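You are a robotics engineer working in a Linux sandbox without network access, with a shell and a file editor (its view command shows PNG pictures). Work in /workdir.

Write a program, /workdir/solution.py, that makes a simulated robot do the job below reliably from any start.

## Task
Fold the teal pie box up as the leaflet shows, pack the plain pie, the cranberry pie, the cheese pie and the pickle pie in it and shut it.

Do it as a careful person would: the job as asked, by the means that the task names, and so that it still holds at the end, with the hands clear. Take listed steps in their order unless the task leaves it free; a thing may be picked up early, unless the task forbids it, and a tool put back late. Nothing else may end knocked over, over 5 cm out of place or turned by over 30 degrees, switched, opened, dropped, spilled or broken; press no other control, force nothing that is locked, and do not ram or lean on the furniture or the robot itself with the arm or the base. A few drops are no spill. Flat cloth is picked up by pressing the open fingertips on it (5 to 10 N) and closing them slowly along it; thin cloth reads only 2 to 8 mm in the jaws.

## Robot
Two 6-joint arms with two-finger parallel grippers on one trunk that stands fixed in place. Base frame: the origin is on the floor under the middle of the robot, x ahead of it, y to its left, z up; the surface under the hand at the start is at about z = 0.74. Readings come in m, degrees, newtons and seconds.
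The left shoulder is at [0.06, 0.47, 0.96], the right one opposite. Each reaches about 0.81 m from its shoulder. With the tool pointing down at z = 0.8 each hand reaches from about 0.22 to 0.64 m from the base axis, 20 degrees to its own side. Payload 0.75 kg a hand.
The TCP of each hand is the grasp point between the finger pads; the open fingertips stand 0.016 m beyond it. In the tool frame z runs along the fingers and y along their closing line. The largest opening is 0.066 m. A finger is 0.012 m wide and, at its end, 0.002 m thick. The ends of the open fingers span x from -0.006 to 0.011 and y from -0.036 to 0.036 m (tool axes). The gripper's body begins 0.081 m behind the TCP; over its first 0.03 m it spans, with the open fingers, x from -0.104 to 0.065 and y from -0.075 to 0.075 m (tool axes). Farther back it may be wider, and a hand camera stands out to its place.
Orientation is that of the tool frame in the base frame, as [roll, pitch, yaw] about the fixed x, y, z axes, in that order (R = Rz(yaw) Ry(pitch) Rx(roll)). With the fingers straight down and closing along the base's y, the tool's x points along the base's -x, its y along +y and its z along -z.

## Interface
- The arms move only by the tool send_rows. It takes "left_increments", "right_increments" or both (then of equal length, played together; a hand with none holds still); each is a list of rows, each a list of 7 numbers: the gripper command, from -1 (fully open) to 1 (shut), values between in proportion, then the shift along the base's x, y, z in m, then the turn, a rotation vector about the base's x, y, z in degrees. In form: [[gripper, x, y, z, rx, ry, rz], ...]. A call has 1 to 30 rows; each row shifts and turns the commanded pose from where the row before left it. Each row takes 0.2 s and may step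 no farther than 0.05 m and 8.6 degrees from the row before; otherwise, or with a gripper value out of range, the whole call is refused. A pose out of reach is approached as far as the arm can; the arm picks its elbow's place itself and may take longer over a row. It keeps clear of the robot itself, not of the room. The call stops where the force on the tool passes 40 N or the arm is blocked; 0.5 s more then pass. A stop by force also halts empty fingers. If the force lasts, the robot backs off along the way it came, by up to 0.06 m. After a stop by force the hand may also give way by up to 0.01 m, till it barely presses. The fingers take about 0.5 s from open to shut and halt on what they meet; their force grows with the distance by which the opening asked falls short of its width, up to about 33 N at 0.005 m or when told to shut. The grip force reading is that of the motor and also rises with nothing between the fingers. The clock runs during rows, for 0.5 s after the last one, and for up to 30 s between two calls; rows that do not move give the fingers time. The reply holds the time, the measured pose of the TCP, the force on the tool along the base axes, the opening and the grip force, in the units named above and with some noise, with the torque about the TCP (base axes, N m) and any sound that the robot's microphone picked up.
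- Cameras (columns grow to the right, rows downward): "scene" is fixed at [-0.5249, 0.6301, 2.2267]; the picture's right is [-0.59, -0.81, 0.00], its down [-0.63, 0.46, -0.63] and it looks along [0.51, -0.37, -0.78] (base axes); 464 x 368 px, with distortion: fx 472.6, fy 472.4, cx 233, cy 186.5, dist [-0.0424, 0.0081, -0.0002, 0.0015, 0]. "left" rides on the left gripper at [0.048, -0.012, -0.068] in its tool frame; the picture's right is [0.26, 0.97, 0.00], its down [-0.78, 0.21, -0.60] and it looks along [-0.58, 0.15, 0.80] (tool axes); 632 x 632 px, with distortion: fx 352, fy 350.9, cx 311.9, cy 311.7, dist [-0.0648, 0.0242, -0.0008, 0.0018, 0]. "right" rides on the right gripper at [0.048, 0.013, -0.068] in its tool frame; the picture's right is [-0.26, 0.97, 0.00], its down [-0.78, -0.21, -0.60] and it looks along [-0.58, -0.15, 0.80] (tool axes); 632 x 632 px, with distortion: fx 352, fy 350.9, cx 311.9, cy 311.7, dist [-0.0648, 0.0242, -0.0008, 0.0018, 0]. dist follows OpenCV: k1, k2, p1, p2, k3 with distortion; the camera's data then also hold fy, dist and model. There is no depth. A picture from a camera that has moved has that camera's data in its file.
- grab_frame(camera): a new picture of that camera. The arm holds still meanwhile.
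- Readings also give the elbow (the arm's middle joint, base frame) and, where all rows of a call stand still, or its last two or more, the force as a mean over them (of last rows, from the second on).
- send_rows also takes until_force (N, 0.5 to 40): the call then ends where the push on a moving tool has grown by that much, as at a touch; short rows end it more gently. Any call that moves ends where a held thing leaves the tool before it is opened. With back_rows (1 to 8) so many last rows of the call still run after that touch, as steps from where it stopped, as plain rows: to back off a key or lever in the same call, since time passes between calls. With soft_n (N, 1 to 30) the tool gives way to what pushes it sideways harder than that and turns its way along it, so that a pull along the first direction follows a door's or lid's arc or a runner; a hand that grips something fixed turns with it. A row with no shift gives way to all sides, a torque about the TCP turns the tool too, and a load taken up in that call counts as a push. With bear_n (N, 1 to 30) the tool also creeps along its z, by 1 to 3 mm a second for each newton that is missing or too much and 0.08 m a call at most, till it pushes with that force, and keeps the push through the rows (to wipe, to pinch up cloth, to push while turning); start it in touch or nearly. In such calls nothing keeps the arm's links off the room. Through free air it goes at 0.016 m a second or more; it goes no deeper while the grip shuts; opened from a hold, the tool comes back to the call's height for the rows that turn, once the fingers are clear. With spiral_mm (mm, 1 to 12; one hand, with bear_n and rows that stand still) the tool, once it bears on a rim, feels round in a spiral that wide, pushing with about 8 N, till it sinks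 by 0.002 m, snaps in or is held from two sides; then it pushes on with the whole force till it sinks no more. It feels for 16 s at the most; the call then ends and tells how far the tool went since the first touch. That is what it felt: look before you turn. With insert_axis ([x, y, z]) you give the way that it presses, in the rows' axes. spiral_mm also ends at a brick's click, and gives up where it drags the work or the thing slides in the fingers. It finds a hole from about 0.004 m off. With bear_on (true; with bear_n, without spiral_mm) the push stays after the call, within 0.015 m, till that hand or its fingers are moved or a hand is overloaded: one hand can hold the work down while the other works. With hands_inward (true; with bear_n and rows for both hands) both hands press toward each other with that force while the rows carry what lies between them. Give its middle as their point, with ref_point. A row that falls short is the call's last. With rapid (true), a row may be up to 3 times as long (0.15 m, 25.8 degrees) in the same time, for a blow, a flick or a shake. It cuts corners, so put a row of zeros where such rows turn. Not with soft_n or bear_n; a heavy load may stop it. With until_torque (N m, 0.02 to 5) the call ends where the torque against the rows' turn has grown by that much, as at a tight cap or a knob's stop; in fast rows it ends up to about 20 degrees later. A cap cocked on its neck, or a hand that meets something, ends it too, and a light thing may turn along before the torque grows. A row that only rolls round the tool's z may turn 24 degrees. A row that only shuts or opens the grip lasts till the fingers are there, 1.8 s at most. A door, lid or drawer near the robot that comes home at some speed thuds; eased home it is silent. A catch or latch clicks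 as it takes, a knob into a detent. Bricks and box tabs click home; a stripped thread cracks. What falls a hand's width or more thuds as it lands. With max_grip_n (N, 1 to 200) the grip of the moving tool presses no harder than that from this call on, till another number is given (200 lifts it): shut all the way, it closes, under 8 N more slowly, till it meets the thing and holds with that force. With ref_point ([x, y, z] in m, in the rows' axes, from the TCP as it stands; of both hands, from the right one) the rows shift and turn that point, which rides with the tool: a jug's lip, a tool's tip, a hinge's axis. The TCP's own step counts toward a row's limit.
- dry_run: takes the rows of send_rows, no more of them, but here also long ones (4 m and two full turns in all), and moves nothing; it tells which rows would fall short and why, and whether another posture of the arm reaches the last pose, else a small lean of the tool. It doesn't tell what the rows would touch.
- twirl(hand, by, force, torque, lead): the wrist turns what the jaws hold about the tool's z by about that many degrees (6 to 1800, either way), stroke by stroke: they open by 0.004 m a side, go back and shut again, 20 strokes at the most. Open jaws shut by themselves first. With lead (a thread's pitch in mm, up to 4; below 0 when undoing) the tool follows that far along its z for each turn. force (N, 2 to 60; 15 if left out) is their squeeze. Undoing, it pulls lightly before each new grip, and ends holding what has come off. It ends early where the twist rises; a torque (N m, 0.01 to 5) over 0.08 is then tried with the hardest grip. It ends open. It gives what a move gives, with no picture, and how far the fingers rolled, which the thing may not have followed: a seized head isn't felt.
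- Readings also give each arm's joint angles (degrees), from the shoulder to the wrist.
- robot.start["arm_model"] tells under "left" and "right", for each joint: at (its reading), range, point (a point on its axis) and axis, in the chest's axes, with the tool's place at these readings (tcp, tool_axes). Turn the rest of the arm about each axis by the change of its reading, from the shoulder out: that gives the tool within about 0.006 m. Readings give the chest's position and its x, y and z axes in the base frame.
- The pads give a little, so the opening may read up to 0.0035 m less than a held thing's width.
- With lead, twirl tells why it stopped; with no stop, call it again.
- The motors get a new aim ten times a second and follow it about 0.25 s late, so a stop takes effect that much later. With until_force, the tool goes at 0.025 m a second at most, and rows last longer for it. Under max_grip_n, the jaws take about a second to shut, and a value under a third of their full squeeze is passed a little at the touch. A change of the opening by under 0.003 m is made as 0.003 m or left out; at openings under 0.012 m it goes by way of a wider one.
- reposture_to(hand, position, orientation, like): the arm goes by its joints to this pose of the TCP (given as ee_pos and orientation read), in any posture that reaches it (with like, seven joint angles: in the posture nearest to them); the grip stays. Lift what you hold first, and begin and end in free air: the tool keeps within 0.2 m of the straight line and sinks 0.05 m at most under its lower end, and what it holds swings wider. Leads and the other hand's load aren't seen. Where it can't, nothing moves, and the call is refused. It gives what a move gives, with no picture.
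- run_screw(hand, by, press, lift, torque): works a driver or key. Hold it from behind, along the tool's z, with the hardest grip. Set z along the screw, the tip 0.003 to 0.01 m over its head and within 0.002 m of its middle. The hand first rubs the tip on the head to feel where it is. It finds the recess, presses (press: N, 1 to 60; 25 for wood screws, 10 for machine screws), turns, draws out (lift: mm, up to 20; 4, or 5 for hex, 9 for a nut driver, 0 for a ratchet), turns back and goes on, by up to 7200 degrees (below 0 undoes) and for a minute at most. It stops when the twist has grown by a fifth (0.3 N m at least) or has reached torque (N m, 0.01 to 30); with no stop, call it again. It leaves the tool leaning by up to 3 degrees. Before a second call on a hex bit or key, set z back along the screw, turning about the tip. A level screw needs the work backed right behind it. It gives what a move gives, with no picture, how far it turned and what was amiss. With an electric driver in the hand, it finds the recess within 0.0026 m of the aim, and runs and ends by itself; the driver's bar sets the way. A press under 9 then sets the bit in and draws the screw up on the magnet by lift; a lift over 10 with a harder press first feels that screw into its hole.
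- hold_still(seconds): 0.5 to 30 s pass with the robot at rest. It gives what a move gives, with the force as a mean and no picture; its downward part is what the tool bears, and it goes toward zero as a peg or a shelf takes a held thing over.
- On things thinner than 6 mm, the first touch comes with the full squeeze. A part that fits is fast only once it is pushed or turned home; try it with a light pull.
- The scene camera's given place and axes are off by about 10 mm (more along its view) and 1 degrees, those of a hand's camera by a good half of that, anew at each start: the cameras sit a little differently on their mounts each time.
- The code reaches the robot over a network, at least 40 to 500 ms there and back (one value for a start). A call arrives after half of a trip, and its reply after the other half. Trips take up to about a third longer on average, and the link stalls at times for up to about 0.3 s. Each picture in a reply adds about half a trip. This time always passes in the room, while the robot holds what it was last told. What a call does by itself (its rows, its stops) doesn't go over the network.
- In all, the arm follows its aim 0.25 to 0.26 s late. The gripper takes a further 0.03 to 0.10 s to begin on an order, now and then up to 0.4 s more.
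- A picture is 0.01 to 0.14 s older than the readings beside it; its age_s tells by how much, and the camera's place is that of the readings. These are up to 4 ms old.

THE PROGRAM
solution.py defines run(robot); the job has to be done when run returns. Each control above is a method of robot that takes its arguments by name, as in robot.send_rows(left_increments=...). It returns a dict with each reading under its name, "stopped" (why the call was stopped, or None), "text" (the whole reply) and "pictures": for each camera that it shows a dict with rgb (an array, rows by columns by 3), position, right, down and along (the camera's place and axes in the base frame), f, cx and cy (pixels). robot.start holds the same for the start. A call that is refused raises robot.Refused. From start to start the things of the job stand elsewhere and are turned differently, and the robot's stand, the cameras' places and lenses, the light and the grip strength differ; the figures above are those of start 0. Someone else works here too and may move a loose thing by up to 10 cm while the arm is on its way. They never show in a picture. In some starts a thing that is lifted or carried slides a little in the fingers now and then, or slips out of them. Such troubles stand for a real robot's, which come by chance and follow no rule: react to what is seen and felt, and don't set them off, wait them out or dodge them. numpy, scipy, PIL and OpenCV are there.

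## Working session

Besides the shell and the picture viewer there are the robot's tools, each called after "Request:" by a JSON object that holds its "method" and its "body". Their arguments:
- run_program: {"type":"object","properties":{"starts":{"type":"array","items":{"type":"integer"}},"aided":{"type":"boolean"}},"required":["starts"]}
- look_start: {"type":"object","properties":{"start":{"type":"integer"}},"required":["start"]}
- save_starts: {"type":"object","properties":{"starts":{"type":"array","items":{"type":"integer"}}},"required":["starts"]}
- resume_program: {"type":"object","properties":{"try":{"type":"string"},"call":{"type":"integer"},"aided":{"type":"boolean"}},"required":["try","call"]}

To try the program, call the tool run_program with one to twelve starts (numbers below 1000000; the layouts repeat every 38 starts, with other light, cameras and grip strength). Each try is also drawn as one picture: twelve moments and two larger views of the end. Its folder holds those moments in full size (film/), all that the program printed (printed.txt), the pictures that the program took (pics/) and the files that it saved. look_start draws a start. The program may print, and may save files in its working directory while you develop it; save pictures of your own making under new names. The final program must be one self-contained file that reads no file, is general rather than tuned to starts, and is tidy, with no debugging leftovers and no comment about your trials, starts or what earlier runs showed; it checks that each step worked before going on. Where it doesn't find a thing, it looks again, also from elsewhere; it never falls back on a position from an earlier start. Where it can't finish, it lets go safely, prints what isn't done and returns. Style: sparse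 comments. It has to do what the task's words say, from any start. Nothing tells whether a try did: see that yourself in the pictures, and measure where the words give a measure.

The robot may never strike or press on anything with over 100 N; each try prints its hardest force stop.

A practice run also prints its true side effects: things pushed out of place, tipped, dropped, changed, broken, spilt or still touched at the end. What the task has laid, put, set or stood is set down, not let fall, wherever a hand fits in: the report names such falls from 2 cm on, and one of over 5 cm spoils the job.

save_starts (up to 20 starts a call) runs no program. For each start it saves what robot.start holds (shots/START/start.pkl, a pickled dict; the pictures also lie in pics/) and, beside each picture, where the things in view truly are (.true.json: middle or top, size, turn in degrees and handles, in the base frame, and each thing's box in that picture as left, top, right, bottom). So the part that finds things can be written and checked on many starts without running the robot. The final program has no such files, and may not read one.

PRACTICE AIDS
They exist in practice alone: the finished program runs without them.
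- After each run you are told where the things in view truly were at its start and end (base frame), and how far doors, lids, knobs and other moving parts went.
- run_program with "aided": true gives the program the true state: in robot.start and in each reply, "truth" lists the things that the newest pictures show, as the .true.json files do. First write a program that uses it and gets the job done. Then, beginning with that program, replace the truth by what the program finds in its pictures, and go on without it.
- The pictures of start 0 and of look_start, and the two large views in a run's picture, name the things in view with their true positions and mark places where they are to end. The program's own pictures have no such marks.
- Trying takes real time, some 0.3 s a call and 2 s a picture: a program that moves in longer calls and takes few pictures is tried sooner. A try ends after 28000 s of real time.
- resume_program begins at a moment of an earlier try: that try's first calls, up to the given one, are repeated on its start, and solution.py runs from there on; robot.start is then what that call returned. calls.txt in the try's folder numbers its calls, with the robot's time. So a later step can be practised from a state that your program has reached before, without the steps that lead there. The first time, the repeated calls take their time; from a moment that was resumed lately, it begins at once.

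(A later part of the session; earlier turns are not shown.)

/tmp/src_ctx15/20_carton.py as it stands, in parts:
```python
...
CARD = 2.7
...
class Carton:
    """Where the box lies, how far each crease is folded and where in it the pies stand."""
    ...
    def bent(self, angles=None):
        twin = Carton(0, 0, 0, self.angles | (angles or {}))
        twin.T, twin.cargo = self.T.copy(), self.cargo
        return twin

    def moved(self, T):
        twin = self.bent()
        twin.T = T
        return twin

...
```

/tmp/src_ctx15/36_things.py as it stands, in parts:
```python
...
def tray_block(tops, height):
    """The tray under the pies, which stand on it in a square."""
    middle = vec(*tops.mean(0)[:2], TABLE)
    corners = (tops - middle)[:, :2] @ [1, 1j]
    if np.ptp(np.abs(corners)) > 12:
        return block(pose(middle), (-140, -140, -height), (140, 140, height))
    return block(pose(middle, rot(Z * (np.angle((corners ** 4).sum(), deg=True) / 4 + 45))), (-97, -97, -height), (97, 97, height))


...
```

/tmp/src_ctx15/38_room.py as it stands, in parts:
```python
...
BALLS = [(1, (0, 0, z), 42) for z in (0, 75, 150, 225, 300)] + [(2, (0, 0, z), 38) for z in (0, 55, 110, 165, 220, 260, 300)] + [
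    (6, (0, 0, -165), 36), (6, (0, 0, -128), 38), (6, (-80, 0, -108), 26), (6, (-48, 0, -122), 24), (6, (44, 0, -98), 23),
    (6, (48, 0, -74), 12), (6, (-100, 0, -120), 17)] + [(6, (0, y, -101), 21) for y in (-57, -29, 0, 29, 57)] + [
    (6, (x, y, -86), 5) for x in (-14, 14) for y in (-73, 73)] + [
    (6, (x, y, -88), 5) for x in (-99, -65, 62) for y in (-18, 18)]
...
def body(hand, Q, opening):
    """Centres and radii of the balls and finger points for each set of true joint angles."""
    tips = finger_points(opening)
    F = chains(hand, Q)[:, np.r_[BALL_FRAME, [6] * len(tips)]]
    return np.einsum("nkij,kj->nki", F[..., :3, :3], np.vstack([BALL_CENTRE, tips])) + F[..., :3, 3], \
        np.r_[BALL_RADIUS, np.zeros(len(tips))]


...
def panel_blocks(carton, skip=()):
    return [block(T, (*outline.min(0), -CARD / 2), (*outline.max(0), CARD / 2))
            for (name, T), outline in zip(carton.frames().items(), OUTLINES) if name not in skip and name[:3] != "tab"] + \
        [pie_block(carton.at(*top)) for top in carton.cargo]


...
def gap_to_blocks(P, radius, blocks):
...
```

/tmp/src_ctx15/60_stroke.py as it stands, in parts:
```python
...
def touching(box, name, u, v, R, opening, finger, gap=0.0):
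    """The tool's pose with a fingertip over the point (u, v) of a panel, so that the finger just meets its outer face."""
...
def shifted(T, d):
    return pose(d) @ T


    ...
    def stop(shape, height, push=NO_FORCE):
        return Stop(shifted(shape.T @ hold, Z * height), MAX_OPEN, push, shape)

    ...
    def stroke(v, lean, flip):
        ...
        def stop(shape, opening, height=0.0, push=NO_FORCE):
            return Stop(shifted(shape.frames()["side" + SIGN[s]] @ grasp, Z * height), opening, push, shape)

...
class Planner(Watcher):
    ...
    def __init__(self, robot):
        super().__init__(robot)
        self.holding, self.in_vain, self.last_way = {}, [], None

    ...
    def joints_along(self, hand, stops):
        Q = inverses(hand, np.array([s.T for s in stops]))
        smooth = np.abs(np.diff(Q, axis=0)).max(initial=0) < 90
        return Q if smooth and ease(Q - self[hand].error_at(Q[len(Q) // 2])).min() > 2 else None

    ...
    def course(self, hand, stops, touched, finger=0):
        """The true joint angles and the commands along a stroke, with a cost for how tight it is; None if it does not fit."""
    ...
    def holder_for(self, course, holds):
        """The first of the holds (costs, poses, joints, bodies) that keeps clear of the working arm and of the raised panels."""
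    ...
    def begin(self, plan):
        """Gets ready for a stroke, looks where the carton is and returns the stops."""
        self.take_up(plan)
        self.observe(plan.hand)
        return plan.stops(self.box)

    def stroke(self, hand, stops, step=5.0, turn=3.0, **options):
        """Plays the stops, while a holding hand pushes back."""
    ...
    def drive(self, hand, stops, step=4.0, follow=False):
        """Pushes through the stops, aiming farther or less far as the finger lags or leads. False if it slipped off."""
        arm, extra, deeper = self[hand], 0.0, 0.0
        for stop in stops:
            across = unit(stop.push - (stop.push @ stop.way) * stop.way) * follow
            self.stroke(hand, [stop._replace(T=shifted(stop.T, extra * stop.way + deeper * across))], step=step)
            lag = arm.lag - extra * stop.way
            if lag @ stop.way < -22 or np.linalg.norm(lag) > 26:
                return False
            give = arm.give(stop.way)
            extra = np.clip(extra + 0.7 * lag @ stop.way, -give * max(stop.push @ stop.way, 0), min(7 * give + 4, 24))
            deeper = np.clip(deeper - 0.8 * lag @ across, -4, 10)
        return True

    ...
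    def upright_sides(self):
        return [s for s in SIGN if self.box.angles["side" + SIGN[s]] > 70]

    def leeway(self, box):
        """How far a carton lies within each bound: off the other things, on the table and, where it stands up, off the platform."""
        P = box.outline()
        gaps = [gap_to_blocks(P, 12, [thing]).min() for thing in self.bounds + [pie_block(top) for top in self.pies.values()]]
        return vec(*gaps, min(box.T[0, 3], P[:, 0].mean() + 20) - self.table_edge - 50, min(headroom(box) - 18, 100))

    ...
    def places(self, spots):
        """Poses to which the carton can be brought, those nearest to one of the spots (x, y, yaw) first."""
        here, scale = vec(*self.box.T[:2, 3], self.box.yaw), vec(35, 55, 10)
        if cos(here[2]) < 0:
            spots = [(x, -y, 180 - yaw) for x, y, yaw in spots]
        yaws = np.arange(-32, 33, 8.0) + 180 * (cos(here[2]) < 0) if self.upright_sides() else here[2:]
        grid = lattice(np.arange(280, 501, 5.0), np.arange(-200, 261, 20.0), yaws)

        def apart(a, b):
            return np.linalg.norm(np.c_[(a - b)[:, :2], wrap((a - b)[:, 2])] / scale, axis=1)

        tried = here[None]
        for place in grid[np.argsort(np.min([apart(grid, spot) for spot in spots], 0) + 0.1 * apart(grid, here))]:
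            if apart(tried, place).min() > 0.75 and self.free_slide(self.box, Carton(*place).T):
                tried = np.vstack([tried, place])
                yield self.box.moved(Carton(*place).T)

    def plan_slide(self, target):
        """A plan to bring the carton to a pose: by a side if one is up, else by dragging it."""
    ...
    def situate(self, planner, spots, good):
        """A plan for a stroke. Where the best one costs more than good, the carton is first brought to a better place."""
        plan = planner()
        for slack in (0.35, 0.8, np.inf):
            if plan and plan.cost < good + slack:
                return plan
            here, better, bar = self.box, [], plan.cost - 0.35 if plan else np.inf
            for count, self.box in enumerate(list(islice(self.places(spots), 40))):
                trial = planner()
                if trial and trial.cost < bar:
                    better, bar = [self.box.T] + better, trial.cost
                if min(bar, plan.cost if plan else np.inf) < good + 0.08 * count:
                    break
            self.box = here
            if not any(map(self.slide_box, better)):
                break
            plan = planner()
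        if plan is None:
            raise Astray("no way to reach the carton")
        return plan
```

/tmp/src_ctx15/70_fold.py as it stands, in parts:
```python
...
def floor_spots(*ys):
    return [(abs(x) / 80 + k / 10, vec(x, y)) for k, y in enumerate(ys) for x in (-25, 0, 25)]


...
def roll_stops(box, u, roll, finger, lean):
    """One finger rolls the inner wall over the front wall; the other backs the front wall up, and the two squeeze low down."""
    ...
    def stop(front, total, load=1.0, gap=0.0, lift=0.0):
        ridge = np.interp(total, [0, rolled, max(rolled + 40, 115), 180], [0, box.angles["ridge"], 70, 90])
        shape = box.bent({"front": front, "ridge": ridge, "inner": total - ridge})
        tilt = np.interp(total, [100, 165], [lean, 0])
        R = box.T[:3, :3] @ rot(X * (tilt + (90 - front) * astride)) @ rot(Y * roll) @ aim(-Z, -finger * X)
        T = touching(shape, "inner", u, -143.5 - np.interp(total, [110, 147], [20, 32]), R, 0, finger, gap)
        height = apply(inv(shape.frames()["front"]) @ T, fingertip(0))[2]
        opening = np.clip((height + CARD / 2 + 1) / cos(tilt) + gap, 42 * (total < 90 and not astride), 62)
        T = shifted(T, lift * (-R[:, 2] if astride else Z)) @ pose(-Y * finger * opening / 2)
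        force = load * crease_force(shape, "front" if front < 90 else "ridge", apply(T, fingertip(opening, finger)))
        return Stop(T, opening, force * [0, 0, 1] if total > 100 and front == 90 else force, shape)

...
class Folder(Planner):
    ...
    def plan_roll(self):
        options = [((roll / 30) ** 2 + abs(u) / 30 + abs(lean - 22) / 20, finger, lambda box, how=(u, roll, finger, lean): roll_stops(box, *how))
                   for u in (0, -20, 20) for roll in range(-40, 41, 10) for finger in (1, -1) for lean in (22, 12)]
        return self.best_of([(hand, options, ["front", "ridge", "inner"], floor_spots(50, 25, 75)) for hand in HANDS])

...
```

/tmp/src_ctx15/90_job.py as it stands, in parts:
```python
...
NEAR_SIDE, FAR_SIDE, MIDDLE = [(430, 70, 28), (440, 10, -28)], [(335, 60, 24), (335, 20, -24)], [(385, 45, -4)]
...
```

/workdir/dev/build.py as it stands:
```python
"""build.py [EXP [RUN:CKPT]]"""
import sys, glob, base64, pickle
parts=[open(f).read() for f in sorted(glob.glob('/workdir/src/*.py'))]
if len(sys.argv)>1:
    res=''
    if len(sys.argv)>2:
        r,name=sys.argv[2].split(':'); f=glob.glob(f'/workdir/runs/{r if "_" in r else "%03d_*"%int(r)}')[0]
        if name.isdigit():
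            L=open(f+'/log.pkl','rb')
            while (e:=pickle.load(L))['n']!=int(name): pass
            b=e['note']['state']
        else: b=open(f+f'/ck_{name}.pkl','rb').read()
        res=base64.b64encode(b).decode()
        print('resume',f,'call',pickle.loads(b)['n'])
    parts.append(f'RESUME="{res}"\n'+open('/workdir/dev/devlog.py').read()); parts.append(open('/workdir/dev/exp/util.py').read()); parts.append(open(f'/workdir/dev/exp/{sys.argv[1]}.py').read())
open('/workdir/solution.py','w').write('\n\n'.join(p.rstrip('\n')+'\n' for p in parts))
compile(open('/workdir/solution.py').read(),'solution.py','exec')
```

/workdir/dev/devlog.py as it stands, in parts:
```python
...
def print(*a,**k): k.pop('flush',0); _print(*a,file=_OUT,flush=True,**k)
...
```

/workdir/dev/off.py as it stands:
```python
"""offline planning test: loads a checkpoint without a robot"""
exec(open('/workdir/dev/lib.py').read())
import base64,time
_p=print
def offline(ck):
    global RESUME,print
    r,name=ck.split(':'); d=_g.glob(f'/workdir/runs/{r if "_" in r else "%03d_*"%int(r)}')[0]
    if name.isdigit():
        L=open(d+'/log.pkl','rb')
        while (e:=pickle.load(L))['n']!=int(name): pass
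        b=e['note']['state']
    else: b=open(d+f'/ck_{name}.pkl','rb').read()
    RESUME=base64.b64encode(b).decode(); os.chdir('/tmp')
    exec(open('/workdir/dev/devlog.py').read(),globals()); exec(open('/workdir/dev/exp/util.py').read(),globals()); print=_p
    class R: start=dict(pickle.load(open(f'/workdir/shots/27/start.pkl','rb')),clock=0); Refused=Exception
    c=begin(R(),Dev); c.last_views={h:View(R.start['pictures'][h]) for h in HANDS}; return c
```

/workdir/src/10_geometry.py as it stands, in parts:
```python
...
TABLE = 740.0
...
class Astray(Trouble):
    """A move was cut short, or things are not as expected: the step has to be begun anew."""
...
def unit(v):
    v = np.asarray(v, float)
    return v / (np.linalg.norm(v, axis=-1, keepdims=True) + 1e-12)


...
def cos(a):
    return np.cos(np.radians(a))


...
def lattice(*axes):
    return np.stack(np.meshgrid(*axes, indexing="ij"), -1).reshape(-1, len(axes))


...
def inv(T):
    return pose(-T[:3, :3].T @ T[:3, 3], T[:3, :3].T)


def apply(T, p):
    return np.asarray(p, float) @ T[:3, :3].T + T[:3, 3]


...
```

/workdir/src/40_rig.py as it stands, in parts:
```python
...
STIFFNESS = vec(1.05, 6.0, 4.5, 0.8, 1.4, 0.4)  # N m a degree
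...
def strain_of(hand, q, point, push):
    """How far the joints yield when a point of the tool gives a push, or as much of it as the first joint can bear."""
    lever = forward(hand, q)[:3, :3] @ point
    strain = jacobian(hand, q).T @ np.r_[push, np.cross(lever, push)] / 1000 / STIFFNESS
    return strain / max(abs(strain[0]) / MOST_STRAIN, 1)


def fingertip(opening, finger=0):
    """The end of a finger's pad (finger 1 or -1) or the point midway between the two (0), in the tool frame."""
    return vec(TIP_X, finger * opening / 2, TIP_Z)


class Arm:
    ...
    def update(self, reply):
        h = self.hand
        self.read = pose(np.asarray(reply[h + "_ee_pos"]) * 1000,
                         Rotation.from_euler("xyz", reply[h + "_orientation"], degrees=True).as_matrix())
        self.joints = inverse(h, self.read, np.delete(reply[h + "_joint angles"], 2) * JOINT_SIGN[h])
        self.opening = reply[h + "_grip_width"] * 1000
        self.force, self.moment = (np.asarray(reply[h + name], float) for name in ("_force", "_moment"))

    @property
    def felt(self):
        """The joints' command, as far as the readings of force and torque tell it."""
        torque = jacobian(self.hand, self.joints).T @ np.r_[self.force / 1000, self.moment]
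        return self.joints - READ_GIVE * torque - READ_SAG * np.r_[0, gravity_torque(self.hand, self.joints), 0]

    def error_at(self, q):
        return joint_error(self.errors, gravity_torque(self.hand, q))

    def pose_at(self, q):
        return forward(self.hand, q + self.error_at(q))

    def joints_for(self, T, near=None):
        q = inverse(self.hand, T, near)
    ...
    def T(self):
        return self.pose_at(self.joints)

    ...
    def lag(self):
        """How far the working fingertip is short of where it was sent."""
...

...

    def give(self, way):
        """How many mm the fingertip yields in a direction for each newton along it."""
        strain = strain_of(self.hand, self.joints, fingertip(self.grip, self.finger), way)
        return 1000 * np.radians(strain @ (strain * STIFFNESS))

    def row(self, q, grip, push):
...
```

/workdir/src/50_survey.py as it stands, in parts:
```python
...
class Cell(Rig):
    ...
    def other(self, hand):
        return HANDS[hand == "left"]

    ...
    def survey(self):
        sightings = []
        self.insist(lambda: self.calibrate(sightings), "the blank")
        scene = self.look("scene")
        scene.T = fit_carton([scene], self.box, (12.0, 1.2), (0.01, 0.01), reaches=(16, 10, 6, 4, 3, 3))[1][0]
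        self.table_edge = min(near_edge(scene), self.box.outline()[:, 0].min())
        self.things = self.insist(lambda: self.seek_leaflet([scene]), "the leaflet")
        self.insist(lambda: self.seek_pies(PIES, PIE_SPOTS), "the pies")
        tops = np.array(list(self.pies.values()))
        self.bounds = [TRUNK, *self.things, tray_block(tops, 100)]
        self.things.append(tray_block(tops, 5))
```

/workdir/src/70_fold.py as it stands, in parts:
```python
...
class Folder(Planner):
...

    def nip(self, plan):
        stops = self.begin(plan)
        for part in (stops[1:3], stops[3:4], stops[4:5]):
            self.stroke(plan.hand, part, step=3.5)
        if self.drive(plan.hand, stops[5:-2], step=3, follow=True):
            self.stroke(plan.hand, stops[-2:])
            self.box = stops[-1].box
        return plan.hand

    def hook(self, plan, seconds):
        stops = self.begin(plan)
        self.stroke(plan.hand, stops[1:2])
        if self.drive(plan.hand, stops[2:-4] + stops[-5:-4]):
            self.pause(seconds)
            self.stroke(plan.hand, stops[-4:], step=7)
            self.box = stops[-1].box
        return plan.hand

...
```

```bash
cd /workdir; python3 - <<'E'
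def sub(p,a,b):
    s=open(p).read(); assert s.count(a)==1,(p,a,s.count(a)); open(p,'w').write(s.replace(a,b))
sub('src/40_rig.py','''    def give(self, way):
        """How many mm the fingertip yields in a direction for each newton along it."""
        strain = strain_of(self.hand, self.joints, fingertip(self.grip, self.finger), way)
        return 1000 * np.radians(strain @ (strain * STIFFNESS))
''','''    @property
    def compliance(self):
        """The matrix of how many mm the fingertip yields for each newton."""
        strains = np.array([strain_of(self.hand, self.joints, fingertip(self.grip, self.finger), way) for way in (X, Y, Z)])
        return 1000 * np.radians(strains * STIFFNESS @ strains.T)
''')
sub('src/60_stroke.py',"give = arm.give(stop.way)","give = stop.way @ arm.compliance @ stop.way")
sub('src/70_fold.py','''    def nip(self, plan):
        stops = self.begin(plan)
        for part in (stops[1:3], stops[3:4], stops[4:5]):
            self.stroke(plan.hand, part, step=3.5)
''','''    def sliding(self, hand, down, near):
        """The stops by which a fingertip on the table slides up to an edge: with no weight on it where it would wedge."""
        arm, way = self[hand], unit((near.T - down.T)[:3, 3] * [1, 1, 0])
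        if not down.push.any() or np.linalg.solve(arm.compliance, way) @ (way + Z) > 0:
            return [near]
        return [stop._replace(T=shifted(stop.T, -Z * arm.lag[2]), push=stop.push * [1, 1, 0]) for stop in (down, near)]

    def nip(self, plan):
        stops = self.begin(plan)
        self.stroke(plan.hand, stops[1:3], step=3.5)
        self.stroke(plan.hand, self.sliding(plan.hand, *stops[2:4]), step=3.5)
        self.stroke(plan.hand, stops[4:5], step=3.5)
''')
sub('src/70_fold.py',"if self.drive(plan.hand, stops[2:-4] + stops[-5:-4]):","if self.drive(plan.hand, self.sliding(plan.hand, *stops[1:3]) + stops[3:-4] + stops[-5:-4]):")
sub('src/36_things.py','(-140, -140, -height), (140, 140, height))','(-140, -140, -100), (140, 140, height))')
sub('src/36_things.py','(-97, -97, -height), (97, 97, height))','(-97, -97, -100), (97, 97, height))')
sub('src/50_survey.py','tray_block(tops, 100)','tray_block(tops, 12)')
sub('src/60_stroke.py','''self.holding, self.in_vain, self.last_way = {}, [], None''','''self.holding, self.in_vain, self.last_way, self.balked = {}, [], None, False''')
sub('src/60_stroke.py','''        yaws = np.arange(-32, 33, 8.0) + 180 * (cos(here[2]) < 0) if self.upright_sides() else here[2:]
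        grid = lattice(np.arange(280, 501, 5.0), np.arange(-200, 261, 20.0), yaws)
''','''        shift = self.random.uniform(-0.5, 0.5, 2) if self.balked else np.zeros(2)
        yaws = 8 * (np.arange(-4, 5) + shift[0]) + 180 * (cos(here[2]) < 0) if self.upright_sides() else here[2:]
        grid = lattice(np.arange(280, 501, 5.0), 20 * (np.arange(-10, 14) + shift[1]), yaws)
''')
sub('src/60_stroke.py','''            if plan and plan.cost < good + slack:
                return plan
''','''            if plan and plan.cost < good + slack:
                break
''')
sub('src/60_stroke.py','''        if plan is None:
            raise Astray("no way to reach the carton")
''','''        self.balked = plan is None
        if self.balked:
            raise Astray("no way to reach the carton")
''')
E
cat > /tmp/r138c.py <<'E'
exec(open('/workdir/dev/off.py').read())
c=offline('081_start138:280')
c.bounds[-1]=tray_block(np.array(list(c.pies.values())),12)
here=c.box
t=time.time()
for k,b in enumerate(list(islice(c.places(MIDDLE),25))):
    c.box=b; p=c.plan_roll(); c.box=here; s=p and c.plan_slide(b.T)
    print(k,b.T[:2,3],round(b.yaw),p and (round(p.cost,2),p.hand,s and round(s.cost,2)),c.leeway(b),round(time.time()-t))
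E
python3 /tmp/r138c.py; grep -n "\.give(" -r src dev/exp/util.py
```

```text
0 [385.  80.] 0 None [278.9   0.4  61.9   5.4  69.8   4.5  83.3  13.8 161.9  86. ] 3
1 [360. 100.] 0 (np.float64(2.8), 'right', np.float64(0.27)) [253.9  24.8  85.    8.   88.   22.7 102.2  28.7 136.9  61. ] 6
2 [360. 100.] -8 None [238.9  12.6  73.2   0.2  80.7  14.  105.   31.5 136.9  67.5] 8
3 [370.  80.] 8 None [246.8   4.1  61.9   2.4  73.9   6.8  76.7   6.4 146.9  54.2] 10
4 [385. 140.] 0 None [278.9   6.3  63.3  36.4 126.1  46.5 140.6  59.2 161.9  86. ] 12
5 [380. 140.] -8 None [258.9   1.5  60.5  28.4 120.   42.5 146.   64.8 156.9  87.5] 14
6 [340.  80.] 8 None [220.   33.5  91.5   2.8  76.7  11.   79.4  13.6 116.9  24.2] 16
7 [360. 120.] 8 None [254.6  15.6  71.5  28.4 112.6  34.  114.9  35.8 136.9  44.2] 18
8 [330. 100.] 0 None [223.9  54.8 115.    9.6  89.4  18.5 103.4  28.7 106.9  31. ] 20
9 [330. 100.] -8 None [208.9  41.  102.7   4.6  83.1   9.6  99.8  29.  106.9  37.5] 22
10 [350. 140.] 0 None [243.9  38.8  97.8  36.4 126.3  46.3 141.2  58.5 126.9  51. ] 24
11 [350. 140.] -8 None [228.9  28.7  90.1  31.2 118.9  39.5 140.7  61.9 126.9  57.5] 26
12 [340. 120.] -16 None [201.7   1.7  64.3  13.2  98.6  21.9 114.1  41.6 116.9  28.7] 27
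13 [380. 160.] 8 None [280.    4.3  53.3  57.  148.3  64.  153.1  69.3 156.9  64.2] 29
14 [365. 100.] 16 None [228.9   0.5  50.6   9.   90.7  23.2  88.5  16.2 141.9  34.8] 31
15 [370. 180.] -8 None [248.9  16.6  77.4  58.5 157.9  75.4 183.1 101.2 146.9  77.5] 33
16 [330. 120.] 8 None [224.9  43.7 101.1  31.5 115.3  37.  118.   38.8 106.9  14.2] 35
17 [350. 160.] 8 None [250.3  31.8  82.8  59.5 151.7  67.7 154.1  70.1 126.9  34.2] 37
18 [320. 140.] 0 None [213.9  68.  127.3  40.4 128.4  46.6 142.1  59.2  96.9  21. ] 39
19 [320. 140.] -8 None [198.9  57.7 119.6  35.  122.6  41.2 136.4  57.8  96.9  27.5] 41
20 [315. 100.] -16 (np.float64(1.78), 'right', np.float64(0.26)) [176.7  22.8  85.4   1.8  90.7  19.9  90.4  25.3  91.9   3.7] 44
21 [340. 180.] 0 None [234.   55.5 114.4  67.  165.9  81.  181.1  95.1 116.9  41. ] 47
22 [335. 100.] 16 None [202.6  27.1  80.   12.3  99.5  26.4  91.6  17.7 111.9   4.8] 48
23 [300. 100.] 0 None [193.9  84.4 145.   13.6  93.8  19.3 102.2  28.7  76.9   1. ] 50
24 [340. 180.] -8 None [218.9  45.2 107.   62.4 158.4  73.6 177.8  97.2 116.9  47.5] 53
```

```bash
cd /workdir; cat > /tmp/r138d.py <<'E'
exec(open('/workdir/dev/off.py').read())
c=offline('081_start138:280')
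here=c.box
from collections import Counter
def why(c,hand):
    out=Counter(); n=len(BALLS)-2; best=[]
    for u,roll,finger,lean in product((0,-20,20),range(-40,41,10),(1,-1),(22,12)):
        stops=roll_stops(c.box,u,roll,finger,lean)
        Q=c.joints_along(hand,stops)
        if Q is None: out['joints']+=1; continue
        G=[]
        for q,stop in zip(Q,stops):
            P,radius=body(hand,q,stop.opening); P,radius=P[0,2:],radius[2:]
            G.append([gap_to_blocks(P,radius,[b]).min()-7 for b in c.fixtures]+[(P[:n,2]-radius[:n]).min()-TABLE-6,gap_to_blocks(P[:n],radius[:n],panel_blocks(stop.box)).min()-5,gap_to_blocks(P[n:],0,panel_blocks(stop.box,["front","ridge","inner"])).min()-3])
        G=np.array(G); k=np.unravel_index(G.argmin(),G.shape)
        if G.min()<0: out['g%d@%d'%(k[1],k[0])]+=1; best.append((round(G.min(),1),u,roll,finger,lean,int(k[1]),int(k[0]))); continue
        co=c.course(hand,stops,["front","ridge","inner"],finger)
        if not co: out['told']+=1; continue
        holds=c.holds(c.other(hand),floor_spots(50,25,75))
        out['ok' if len(holds[0]) and c.holder_for(co,holds)[1] is not None else 'hold%d'%len(holds[0])]+=1
    return dict(out),sorted(best)[::-1][:3]
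print(len(c.fixtures),list(c.pies))
for front in (50,70):
  for p in [(385,80,0),(360,100,0),(360,100,-8),(340,80,8),(330,100,0),(360,120,8),(330,120,8)]:
    c.box=here.moved(Carton(*p).T).bent({'front':front})
    print(front,p,why(c,'right'))
T=roll_stops(here,0,0,1,22)
for s in T: print(apply(inv(here.T)@s.T,fingertip(s.opening,1)),(inv(here.T)@s.T)[:3,2],s.opening)
E
python3 /tmp/r138d.py
```

```text
8 ['plain', 'cranberry', 'cheese', 'pickle']
50 (385, 80, 0) ({'joints': 73, 'g5@1': 17, 'g5@2': 3, 'g10@15': 3, 'g10@14': 1, 'g10@18': 9, 'g10@13': 2}, [(np.float64(-4.0), -20, 0, 1, 22, 10, 18), (np.float64(-4.0), -20, 0, 1, 12, 10, 18), (np.float64(-4.0), -20, 0, -1, 22, 10, 18)])
50 (360, 100, 0) ({'joints': 80, 'g9@17': 2, 'g7@1': 7, 'g10@18': 3, 'ok': 4, 'g7@2': 3, 'g0@19': 2, 'g0@16': 1, 'g5@2': 3, 'g5@1': 3}, [(np.float64(-0.3), 0, -20, 1, 12, 10, 18), (np.float64(-4.0), 0, -20, -1, 12, 10, 18), (np.float64(-4.1), 0, -30, 1, 12, 10, 18)])
50 (360, 100, -8) ({'g7@1': 21, 'g0@1': 9, 'joints': 75, 'g7@2': 1, 'g9@17': 2}, [(np.float64(-6.2), 20, -20, 1, 12, 7, 1), (np.float64(-7.6), 20, -30, 1, 12, 7, 1), (np.float64(-8.5), 20, -20, -1, 12, 7, 1)])
50 (340, 80, 8) ({'joints': 74, 'g9@17': 2, 'g0@19': 4, 'g5@1': 12, 'ok': 4, 'g7@1': 2, 'g10@18': 7, 'g5@2': 3}, [(np.float64(-1.0), 0, 0, -1, 12, 5, 1), (np.float64(-1.2), 0, -10, 1, 12, 5, 1), (np.float64(-1.4), 0, -10, -1, 12, 5, 1)])
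50 (330, 100, 0) ({'joints': 69, 'g7@2': 4, 'g0@17': 2, 'g0@2': 1, 'g7@1': 23, 'g0@15': 1, 'g0@16': 2, 'g0@19': 3, 'g9@17': 1, 'g0@9': 1, 'g10@18': 1}, [(np.float64(-2.9), 20, -10, 1, 12, 10, 18), (np.float64(-3.9), 20, -10, -1, 12, 7, 1), (np.float64(-4.8), 20, -10, 1, 22, 7, 1)])
50 (360, 120, 8) ({'joints': 89, 'g5@1': 12, 'g5@2': 5, 'g0@19': 2}, [(np.float64(-6.5), -20, -40, 1, 12, 5, 2), (np.float64(-7.0), -20, -30, 1, 12, 5, 2), (np.float64(-7.0), -20, -30, -1, 12, 5, 2)])
50 (330, 120, 8) ({'joints': 81, 'g9@17': 1, 'g0@19': 7, 'g10@18': 3, 'g7@1': 8, 'ok': 1, 'g5@1': 7}, [(np.float64(-0.2), 0, -10, -1, 22, 7, 1), (np.float64(-0.3), 0, -20, 1, 12, 10, 18), (np.float64(-4.0), 0, -20, -1, 12, 10, 18)])
70 (385, 80, 0) ({'g9@17': 5, 'g10@18': 15, 'g10@15': 5, 'joints': 70, 'ok': 9, 'g10@14': 2, 'g10@13': 2}, [(np.float64(-0.3), 0, -20, 1, 12, 10, 18), (np.float64(-0.4), 20, -30, 1, 12, 9, 17), (np.float64(-4.0), 0, -20, -1, 12, 10, 18)])
70 (360, 100, 0) ({'g9@17': 5, 'g0@9': 1, 'g0@10': 1, 'joints': 74, 'g10@18': 9, 'g10@15': 4, 'ok': 7, 'g10@14': 2, 'g0@2': 1, 'g0@19': 1, 'g0@16': 2, 'g10@13': 1}, [(np.float64(-0.3), 0, -20, 1, 12, 10, 18), (np.float64(-0.4), 20, -30, 1, 12, 9, 17), (np.float64(-4.0), 0, -20, -1, 12, 10, 18)])
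70 (360, 100, -8) ({'g9@17': 6, 'g0@1': 4, 'g10@18': 11, 'g0@12': 1, 'g0@18': 5, 'ok': 9, 'joints': 64, 'g10@14': 2, 'g10@15': 3, 'g0@10': 1, 'g0@14': 1, 'told': 1}, [(np.float64(-0.3), 0, -20, 1, 22, 10, 18), (np.float64(-0.3), 0, -20, 1, 12, 10, 18), (np.float64(-0.4), 20, -30, 1, 22, 9, 17)])
70 (340, 80, 8) ({'g9@17': 4, 'g0@19': 7, 'joints': 61, 'g10@18': 19, 'ok': 13, 'g10@14': 1, 'g10@15': 3}, [(np.float64(-0.3), 0, -20, 1, 12, 10, 18), (np.float64(-0.4), 20, -30, 1, 12, 9, 17), (np.float64(-2.9), 20, -10, 1, 22, 10, 18)])
70 (330, 100, 0) ({'g9@17': 6, 'g0@17': 4, 'g10@18': 13, 'g0@14': 1, 'joints': 58, 'g0@19': 4, 'ok': 12, 'g10@14': 2, 'g10@15': 3, 'g0@15': 2, 'g0@16': 1, 'g0@2': 1, 'g0@9': 1}, [(np.float64(-0.3), 0, -20, 1, 12, 10, 18), (np.float64(-0.4), 20, -30, 1, 22, 9, 17), (np.float64(-0.4), 20, -30, 1, 12, 9, 17)])
70 (360, 120, 8) ({'g9@17': 5, 'g10@18': 10, 'g10@15': 5, 'joints': 82, 'g10@14': 1, 'g0@19': 3, 'g10@13': 1, 'ok': 1}, [(np.float64(-0.3), 0, -20, 1, 22, 10, 18), (np.float64(-0.3), 0, -20, 1, 12, 10, 18), (np.float64(-0.4), 20, -30, 1, 12, 9, 17)])
70 (330, 120, 8) ({'g9@17': 5, 'g0@19': 9, 'joints': 76, 'g10@18': 7, 'ok': 7, 'g10@14': 1, 'g10@15': 3}, [(np.float64(-0.3), 0, -20, 1, 12, 10, 18), (np.float64(-0.4), 20, -30, 1, 12, 9, 17), (np.float64(-4.0), 0, -20, -1, 12, 10, 18)])
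[  -0.  -166.3   72.2] [ 0.   0.4 -0.9] 42.0
[  -0.  -166.3   30.2] [ 0.   0.4 -0.9] 42.0
[  -0.  -160.4   35.6] [ 0.   0.4 -0.9] 42.0
[  -0.  -138.    59.2] [ 0.   0.4 -0.9] 42.0
[  -0.  -111.6   71.1] [ 0.   0.4 -0.9] 42.0
[ -0.  -88.7  73.4] [ 0.   0.4 -0.9] 42.0
[ -0.  -81.9  71.7] [ 0.   0.4 -0.9] 42.0
[ -0.  -76.7  68.8] [ 0.   0.4 -0.9] 42.0
[ -0.  -72.2  64.8] [ 0.   0.4 -0.9] 42.0
[ -0.  -68.8  59.9] [ 0.   0.4 -0.9] 42.0
[ -0.  -66.8  54.9] [ 0.   0.4 -0.9] 42.0
[ -0.  -65.8  49.6] [ 0.   0.4 -0.9] 30.360855859526403
[  0.  -66.   44.3] [ 0.   0.3 -0.9] 29.64498640598081
[  0.  -64.2  37.6] [ 0.   0.3 -1. ] 30.743035840943026
[ -0.  -64.1  29.8] [ 0.   0.2 -1. ] 30.372770215702666
[  0.  -66.3  21.5] [ 0.   0.1 -1. ] 27.760940548801262
[ -0.  -68.5  12. ] [ 0.  0. -1.] 25
[ -0. -75.  10.] [ 0.  0. -1.] 18
[ -0. -88.  11.] [ 0.  0. -1.] 0
[  0. -88.  11.] [-0.  -0.2 -1. ] 0
[ -0. -76.  11.] [ 0.  0. -1.] 24
[ -0. -76.  65.] [ 0.  0. -1.] 24
```

```bash
cd /workdir; python3 - <<'E'
def sub(p,a,b):
    s=open(p).read(); assert s.count(a)==1,(p,a,s.count(a)); open(p,'w').write(s.replace(a,b))
sub('src/70_fold.py','''        opening = np.clip((height + CARD / 2 + 1) / cos(tilt) + gap, 42 * (total < 90 and not astride), 62)
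''','''        opening = np.clip((height + CARD / 2 + 1) / cos(tilt) + gap, 0, 62)
        if total < 90 and not astride:
            opening = max(opening, 42) * np.clip((front - 56) / 20, 0, 1)
''')
E
sed -i 's/for front in (50,70):/for front in (50,):/' /tmp/r138d.py; python3 /tmp/r138d.py | cut -c1-330; python3 /tmp/r138c.py | cut -c1-80
```

```text
8 ['plain', 'cranberry', 'cheese', 'pickle']
50 (385, 80, 0) ({'g5@1': 21, 'joints': 71, 'g10@15': 3, 'g7@1': 2, 'g10@13': 2, 'g10@18': 8, 'g9@17': 1}, [(np.float64(-4.0), -20, 0, 1, 22, 10, 18), (np.float64(-4.0), -20, 0, 1, 12, 10, 18), (np.float64(-4.0), -20, 0, -1, 22, 10, 18)])
50 (360, 100, 0) ({'g9@17': 4, 'g0@9': 1, 'g0@10': 1, 'joints': 76, 'g10@18': 7, 'g10@15': 2, 'ok': 4, 'g7@1': 3, 'g0@19': 2, 'g0@16': 1, 'g10@13': 1, 'g5@1': 6}, [(np.float64(-0.3), 0, -20, 1, 12, 10, 18), (np.float64(-4.0), 0, -20, -1, 12, 10, 18), (np.float64(-4.0), -20, -10, 1, 22, 10, 18)])
50 (360, 100, -8) ({'g9@17': 6, 'g0@1': 11, 'g10@18': 6, 'g7@1': 4, 'joints': 70, 'ok': 6, 'g10@14': 2, 'g10@15': 2, 'g0@18': 1}, [(np.float64(-0.4), 20, -30, 1, 22, 9, 17), (np.float64(-0.4), 20, -30, 1, 12, 9, 17), (np.float64(-0.7), 0, -20, 1, 12, 7, 1)])
50 (340, 80, 8) ({'joints': 68, 'g9@17': 2, 'g0@19': 5, 'g5@1': 15, 'g10@18': 8, 'ok': 4, 'g7@1': 6}, [(np.float64(-1.8), 0, -20, 1, 12, 5, 1), (np.float64(-1.9), 0, -10, -1, 12, 5, 1), (np.float64(-2.3), 0, 0, -1, 12, 5, 1)])
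50 (330, 100, 0) ({'g9@17': 4, 'g0@1': 3, 'g0@17': 1, 'joints': 62, 'g7@1': 8, 'g0@14': 1, 'g0@19': 4, 'ok': 9, 'g10@14': 2, 'g0@15': 2, 'g10@18': 9, 'g10@15': 1, 'g0@16': 1, 'g0@9': 1}, [(np.float64(-0.1), 20, -20, -1, 12, 7, 1), (np.float64(-0.6), 0, -10, 1, 12, 7, 1), (np.float64(-1.7), 0, -10, -1, 12, 7, 1)])
50 (360, 120, 8) ({'g9@17': 3, 'g10@18': 7, 'g10@15': 5, 'joints': 86, 'g10@14': 1, 'g0@19': 3, 'g10@13': 1, 'g5@1': 2}, [(np.float64(-0.3), 0, -20, 1, 12, 10, 18), (np.float64(-4.0), 20, -30, 1, 12, 5, 1), (np.float64(-4.0), 0, -20, -1, 12, 10, 18)])
50 (330, 120, 8) ({'g9@17': 5, 'g0@19': 9, 'joints': 78, 'g10@18': 7, 'ok': 5, 'g10@14': 1, 'g10@15': 3}, [(np.float64(-0.3), 0, -20, 1, 12, 10, 18), (np.float64(-0.4), 20, -30, 1, 12, 9, 17), (np.float64(-4.0), 0, -20, -1, 12, 10, 18)])
[  -0.  -166.3   72.2] [ 0.   0.4 -0.9] 0.0
[  -0.  -166.3   30.2] [ 0.   0.4 -0.9] 0.0
[  -0.  -160.4   35.6] [ 0.   0.4 -0.9] 0.0
[  -0.  -138.    59.2] [ 0.   0.4 -0.9] 8.330000000000004
[  -0.  -111.6   71.1] [ 0.   0.4 -0.9] 39.76000000000001
[ -0.  -88.7  73.4] [ 0.   0.4 -0.9] 42.0
[ -0.  -81.9  71.7] [ 0.   0.4 -0.9] 42.0
[ -0.  -76.7  68.8] [ 0.   0.4 -0.9] 42.0
[ -0.  -72.2  64.8] [ 0.   0.4 -0.9] 42.0
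[ -0.  -68.8  59.9] [ 0.   0.4 -0.9] 42.0
[ -0.  -66.8  54.9] [ 0.   0.4 -0.9] 42.0
[ -0.  -65.8  49.6] [ 0.   0.4 -0.9] 30.360855859526403
[  0.  -66.   44.3] [ 0.   0.3 -0.9] 29.64498640598081
[  0.  -64.2  37.6] [ 0.   0.3 -1. ] 30.743035840943026
[ -0.  -64.1  29.8] [ 0.   0.2 -1. ] 30.372770215702666
[  0.  -66.3  21.5] [ 0.   0.1 -1. ] 27.760940548801262
[ -0.  -68.5  12. ] [ 0.  0. -1.] 25
[ -0. -75.  10.] [ 0.  0. -1.] 18
[ -0. -88.  11.] [ 0.  0. -1.] 0
[  0. -88.  11.] [-0.  -0.2 -1. ] 0
[ -0. -76.  11.] [ 0.  0. -1.] 24
[ -0. -76.  65.] [ 0.  0. -1.] 24
0 [385.  80.] 0 None [278.9   0.4  61.9   5.4  69.8   4.5  83.3  13.8 161.9  86.
1 [360. 100.] 0 (np.float64(1.82), 'right', np.float64(0.27)) [253.9  24.8  85. 
2 [360. 100.] -8 None [238.9  12.6  73.2   0.2  80.7  14.  105.   31.5 136.9  67
3 [370.  80.] 8 None [246.8   4.1  61.9   2.4  73.9   6.8  76.7   6.4 146.9  54.
4 [385. 140.] 0 None [278.9   6.3  63.3  36.4 126.1  46.5 140.6  59.2 161.9  86.
5 [380. 140.] -8 None [258.9   1.5  60.5  28.4 120.   42.5 146.   64.8 156.9  87
6 [340.  80.] 8 None [220.   33.5  91.5   2.8  76.7  11.   79.4  13.6 116.9  24.
7 [360. 120.] 8 None [254.6  15.6  71.5  28.4 112.6  34.  114.9  35.8 136.9  44.
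8 [330. 100.] 0 (np.float64(2.79), 'right', np.float64(0.25)) [223.9  54.8 115. 
9 [330. 100.] -8 None [208.9  41.  102.7   4.6  83.1   9.6  99.8  29.  106.9  37
10 [350. 140.] 0 None [243.9  38.8  97.8  36.4 126.3  46.3 141.2  58.5 126.9  51
11 [350. 140.] -8 None [228.9  28.7  90.1  31.2 118.9  39.5 140.7  61.9 126.9  5
12 [340. 120.] -16 None [201.7   1.7  64.3  13.2  98.6  21.9 114.1  41.6 116.9  
13 [380. 160.] 8 None [280.    4.3  53.3  57.  148.3  64.  153.1  69.3 156.9  64
14 [365. 100.] 16 None [228.9   0.5  50.6   9.   90.7  23.2  88.5  16.2 141.9  3
15 [370. 180.] -8 None [248.9  16.6  77.4  58.5 157.9  75.4 183.1 101.2 146.9  7
16 [330. 120.] 8 (np.float64(2.07), 'right', np.float64(0.24)) [224.9  43.7 101.
17 [350. 160.] 8 None [250.3  31.8  82.8  59.5 151.7  67.7 154.1  70.1 126.9  34
18 [320. 140.] 0 None [213.9  68.  127.3  40.4 128.4  46.6 142.1  59.2  96.9  21
19 [320. 140.] -8 None [198.9  57.7 119.6  35.  122.6  41.2 136.4  57.8  96.9  2
20 [315. 100.] -16 (np.float64(1.53), 'right', np.float64(0.26)) [176.7  22.8  8
21 [340. 180.] 0 None [234.   55.5 114.4  67.  165.9  81.  181.1  95.1 116.9  41
22 [335. 100.] 16 None [202.6  27.1  80.   12.3  99.5  26.4  91.6  17.7 111.9   
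23 [300. 100.] 0 None [193.9  84.4 145.   13.6  93.8  19.3 102.2  28.7  76.9   1
24 [340. 180.] -8 None [218.9  45.2 107.   62.4 158.4  73.6 177.8  97.2 116.9  4
```

```bash
cd /workdir; python3 - <<'E'
def sub(p,a,b):
    s=open(p).read(); assert s.count(a)==1,(p,a,s.count(a)); open(p,'w').write(s.replace(a,b))
sub('src/70_fold.py','''        T = touching(shape, "inner", u, -143.5 - np.interp(total, [110, 147], [20, 32]), R, 0, finger, gap)
''','''        leaning = 0 if astride else np.clip((76 - front) / 20, 0, 1)
        T = touching(shape, "inner", u, -143.5 - np.interp(total, [110, 147], [20, 32]) - 8 * leaning, R, 0, finger, gap)
''')
sub('src/70_fold.py','''        opening = np.clip((height + CARD / 2 + 1) / cos(tilt) + gap, 0, 62)
        if total < 90 and not astride:
            opening = max(opening, 42) * np.clip((front - 56) / 20, 0, 1)
''','''        opening = np.clip((height + CARD / 2 + 1) / cos(tilt) + gap, 42 * (total < 90 and not astride), 62) * (1 - leaning)
''')
E
python3 /tmp/r138d.py | cut -c1-230 | head -16; python3 /tmp/r138c.py | cut -c1-80
```

```text
8 ['plain', 'cranberry', 'cheese', 'pickle']
50 (385, 80, 0) ({'g9@17': 4, 'g5@1': 10, 'joints': 70, 'g10@18': 11, 'ok': 6, 'g10@14': 2, 'g10@15': 3, 'g10@13': 2}, [(np.float64(-0.3), 20, -20, 1, 12, 5, 1), (np.float64(-0.3), 0, -20, 1, 12, 5, 1), (np.float64(-1.2), 20, -20,
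50 (360, 100, 0) ({'g9@17': 4, 'g0@9': 1, 'g0@10': 1, 'joints': 76, 'g10@18': 8, 'g10@15': 4, 'ok': 6, 'g10@14': 1, 'g0@19': 2, 'g0@16': 1, 'g10@13': 1, 'g5@1': 3}, [(np.float64(-0.3), 0, -20, 1, 12, 10, 18), (np.float64(-1.4), 20
50 (360, 100, -8) ({'g9@17': 6, 'g0@1': 10, 'g10@18': 11, 'ok': 6, 'joints': 66, 'g10@14': 2, 'g10@15': 3, 'g0@14': 1, 'g0@18': 3}, [(np.float64(-0.3), 0, -20, 1, 22, 10, 18), (np.float64(-0.3), 0, -20, 1, 12, 10, 18), (np.float64
50 (340, 80, 8) ({'joints': 64, 'g9@17': 2, 'g0@19': 7, 'g10@18': 17, 'ok': 10, 'g7@1': 1, 'g10@15': 2, 'g5@1': 5}, [(np.float64(-0.3), 20, -20, 1, 12, 5, 1), (np.float64(-0.3), 0, -20, 1, 12, 10, 18), (np.float64(-1.2), 20, -20, 
50 (330, 100, 0) ({'g9@17': 5, 'g0@17': 3, 'g10@18': 13, 'g0@14': 1, 'joints': 60, 'g0@19': 4, 'ok': 12, 'g10@14': 2, 'g10@15': 3, 'g0@15': 2, 'g0@16': 1, 'g0@1': 1, 'g0@9': 1}, [(np.float64(-0.3), 0, -20, 1, 12, 10, 18), (np.floa
50 (360, 120, 8) ({'g9@17': 4, 'g10@18': 7, 'g10@15': 5, 'joints': 85, 'g10@14': 1, 'g0@19': 3, 'g10@13': 1, 'g5@1': 1, 'ok': 1}, [(np.float64(-0.3), 0, -20, 1, 12, 10, 18), (np.float64(-0.4), 20, -30, 1, 12, 9, 17), (np.float64(-
50 (330, 120, 8) ({'g9@17': 5, 'g0@19': 9, 'joints': 78, 'g10@18': 7, 'ok': 5, 'g10@14': 1, 'g10@15': 3}, [(np.float64(-0.3), 0, -20, 1, 12, 10, 18), (np.float64(-0.4), 20, -30, 1, 12, 9, 17), (np.float64(-4.0), 0, -20, -1, 12, 10
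[  -0.  -166.3   83. ] [ 0.   0.4 -0.9] 0.0
[  -0.  -166.3   41. ] [ 0.   0.4 -0.9] 0.0
[  -0.  -160.4   46.5] [ 0.   0.4 -0.9] 0.0
[  -0.  -137.7   66.4] [ 0.   0.4 -0.9] 8.330000000000005
[  -0.  -111.5   71.6] [ 0.   0.4 -0.9] 39.76000000000001
[ -0.  -88.7  73.4] [ 0.   0.4 -0.9] 42.0
[ -0.  -81.9  71.7] [ 0.   0.4 -0.9] 42.0
[ -0.  -76.7  68.8] [ 0.   0.4 -0.9] 42.0
0 [385.  80.] 0 None [278.9   0.4  61.9   5.4  69.8   4.5  83.3  13.8 161.9  86.
1 [360. 100.] 0 (np.float64(1.71), 'right', np.float64(0.27)) [253.9  24.8  85. 
2 [360. 100.] -8 (np.float64(1.86), 'right', np.float64(0.28)) [238.9  12.6  73.
3 [370.  80.] 8 None [246.8   4.1  61.9   2.4  73.9   6.8  76.7   6.4 146.9  54.
4 [385. 140.] 0 None [278.9   6.3  63.3  36.4 126.1  46.5 140.6  59.2 161.9  86.
5 [380. 140.] -8 None [258.9   1.5  60.5  28.4 120.   42.5 146.   64.8 156.9  87
6 [340.  80.] 8 (np.float64(1.78), 'right', np.float64(0.26)) [220.   33.5  91.5
7 [360. 120.] 8 None [254.6  15.6  71.5  28.4 112.6  34.  114.9  35.8 136.9  44.
8 [330. 100.] 0 (np.float64(1.63), 'right', np.float64(0.25)) [223.9  54.8 115. 
9 [330. 100.] -8 (np.float64(1.38), 'right', np.float64(0.26)) [208.9  41.  102.
10 [350. 140.] 0 None [243.9  38.8  97.8  36.4 126.3  46.3 141.2  58.5 126.9  51
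11 [350. 140.] -8 None [228.9  28.7  90.1  31.2 118.9  39.5 140.7  61.9 126.9  5
12 [340. 120.] -16 None [201.7   1.7  64.3  13.2  98.6  21.9 114.1  41.6 116.9  
13 [380. 160.] 8 None [280.    4.3  53.3  57.  148.3  64.  153.1  69.3 156.9  64
14 [365. 100.] 16 (np.float64(2.61), 'right', np.float64(0.25)) [228.9   0.5  50
15 [370. 180.] -8 None [248.9  16.6  77.4  58.5 157.9  75.4 183.1 101.2 146.9  7
16 [330. 120.] 8 (np.float64(2.07), 'right', np.float64(0.24)) [224.9  43.7 101.
17 [350. 160.] 8 None [250.3  31.8  82.8  59.5 151.7  67.7 154.1  70.1 126.9  34
18 [320. 140.] 0 None [213.9  68.  127.3  40.4 128.4  46.6 142.1  59.2  96.9  21
19 [320. 140.] -8 None [198.9  57.7 119.6  35.  122.6  41.2 136.4  57.8  96.9  2
20 [315. 100.] -16 (np.float64(1.26), 'right', np.float64(0.26)) [176.7  22.8  8
21 [340. 180.] 0 None [234.   55.5 114.4  67.  165.9  81.  181.1  95.1 116.9  41
22 [335. 100.] 16 (np.float64(1.81), 'right', np.float64(0.24)) [202.6  27.1  80
23 [300. 100.] 0 (np.float64(1.16), 'right', np.float64(0.24)) [193.9  84.4 145.
24 [340. 180.] -8 None [218.9  45.2 107.   62.4 158.4  73.6 177.8  97.2 116.9  4
```

```bash
cd /workdir; python3 dev/build.py full
```

```text
(no output)
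```

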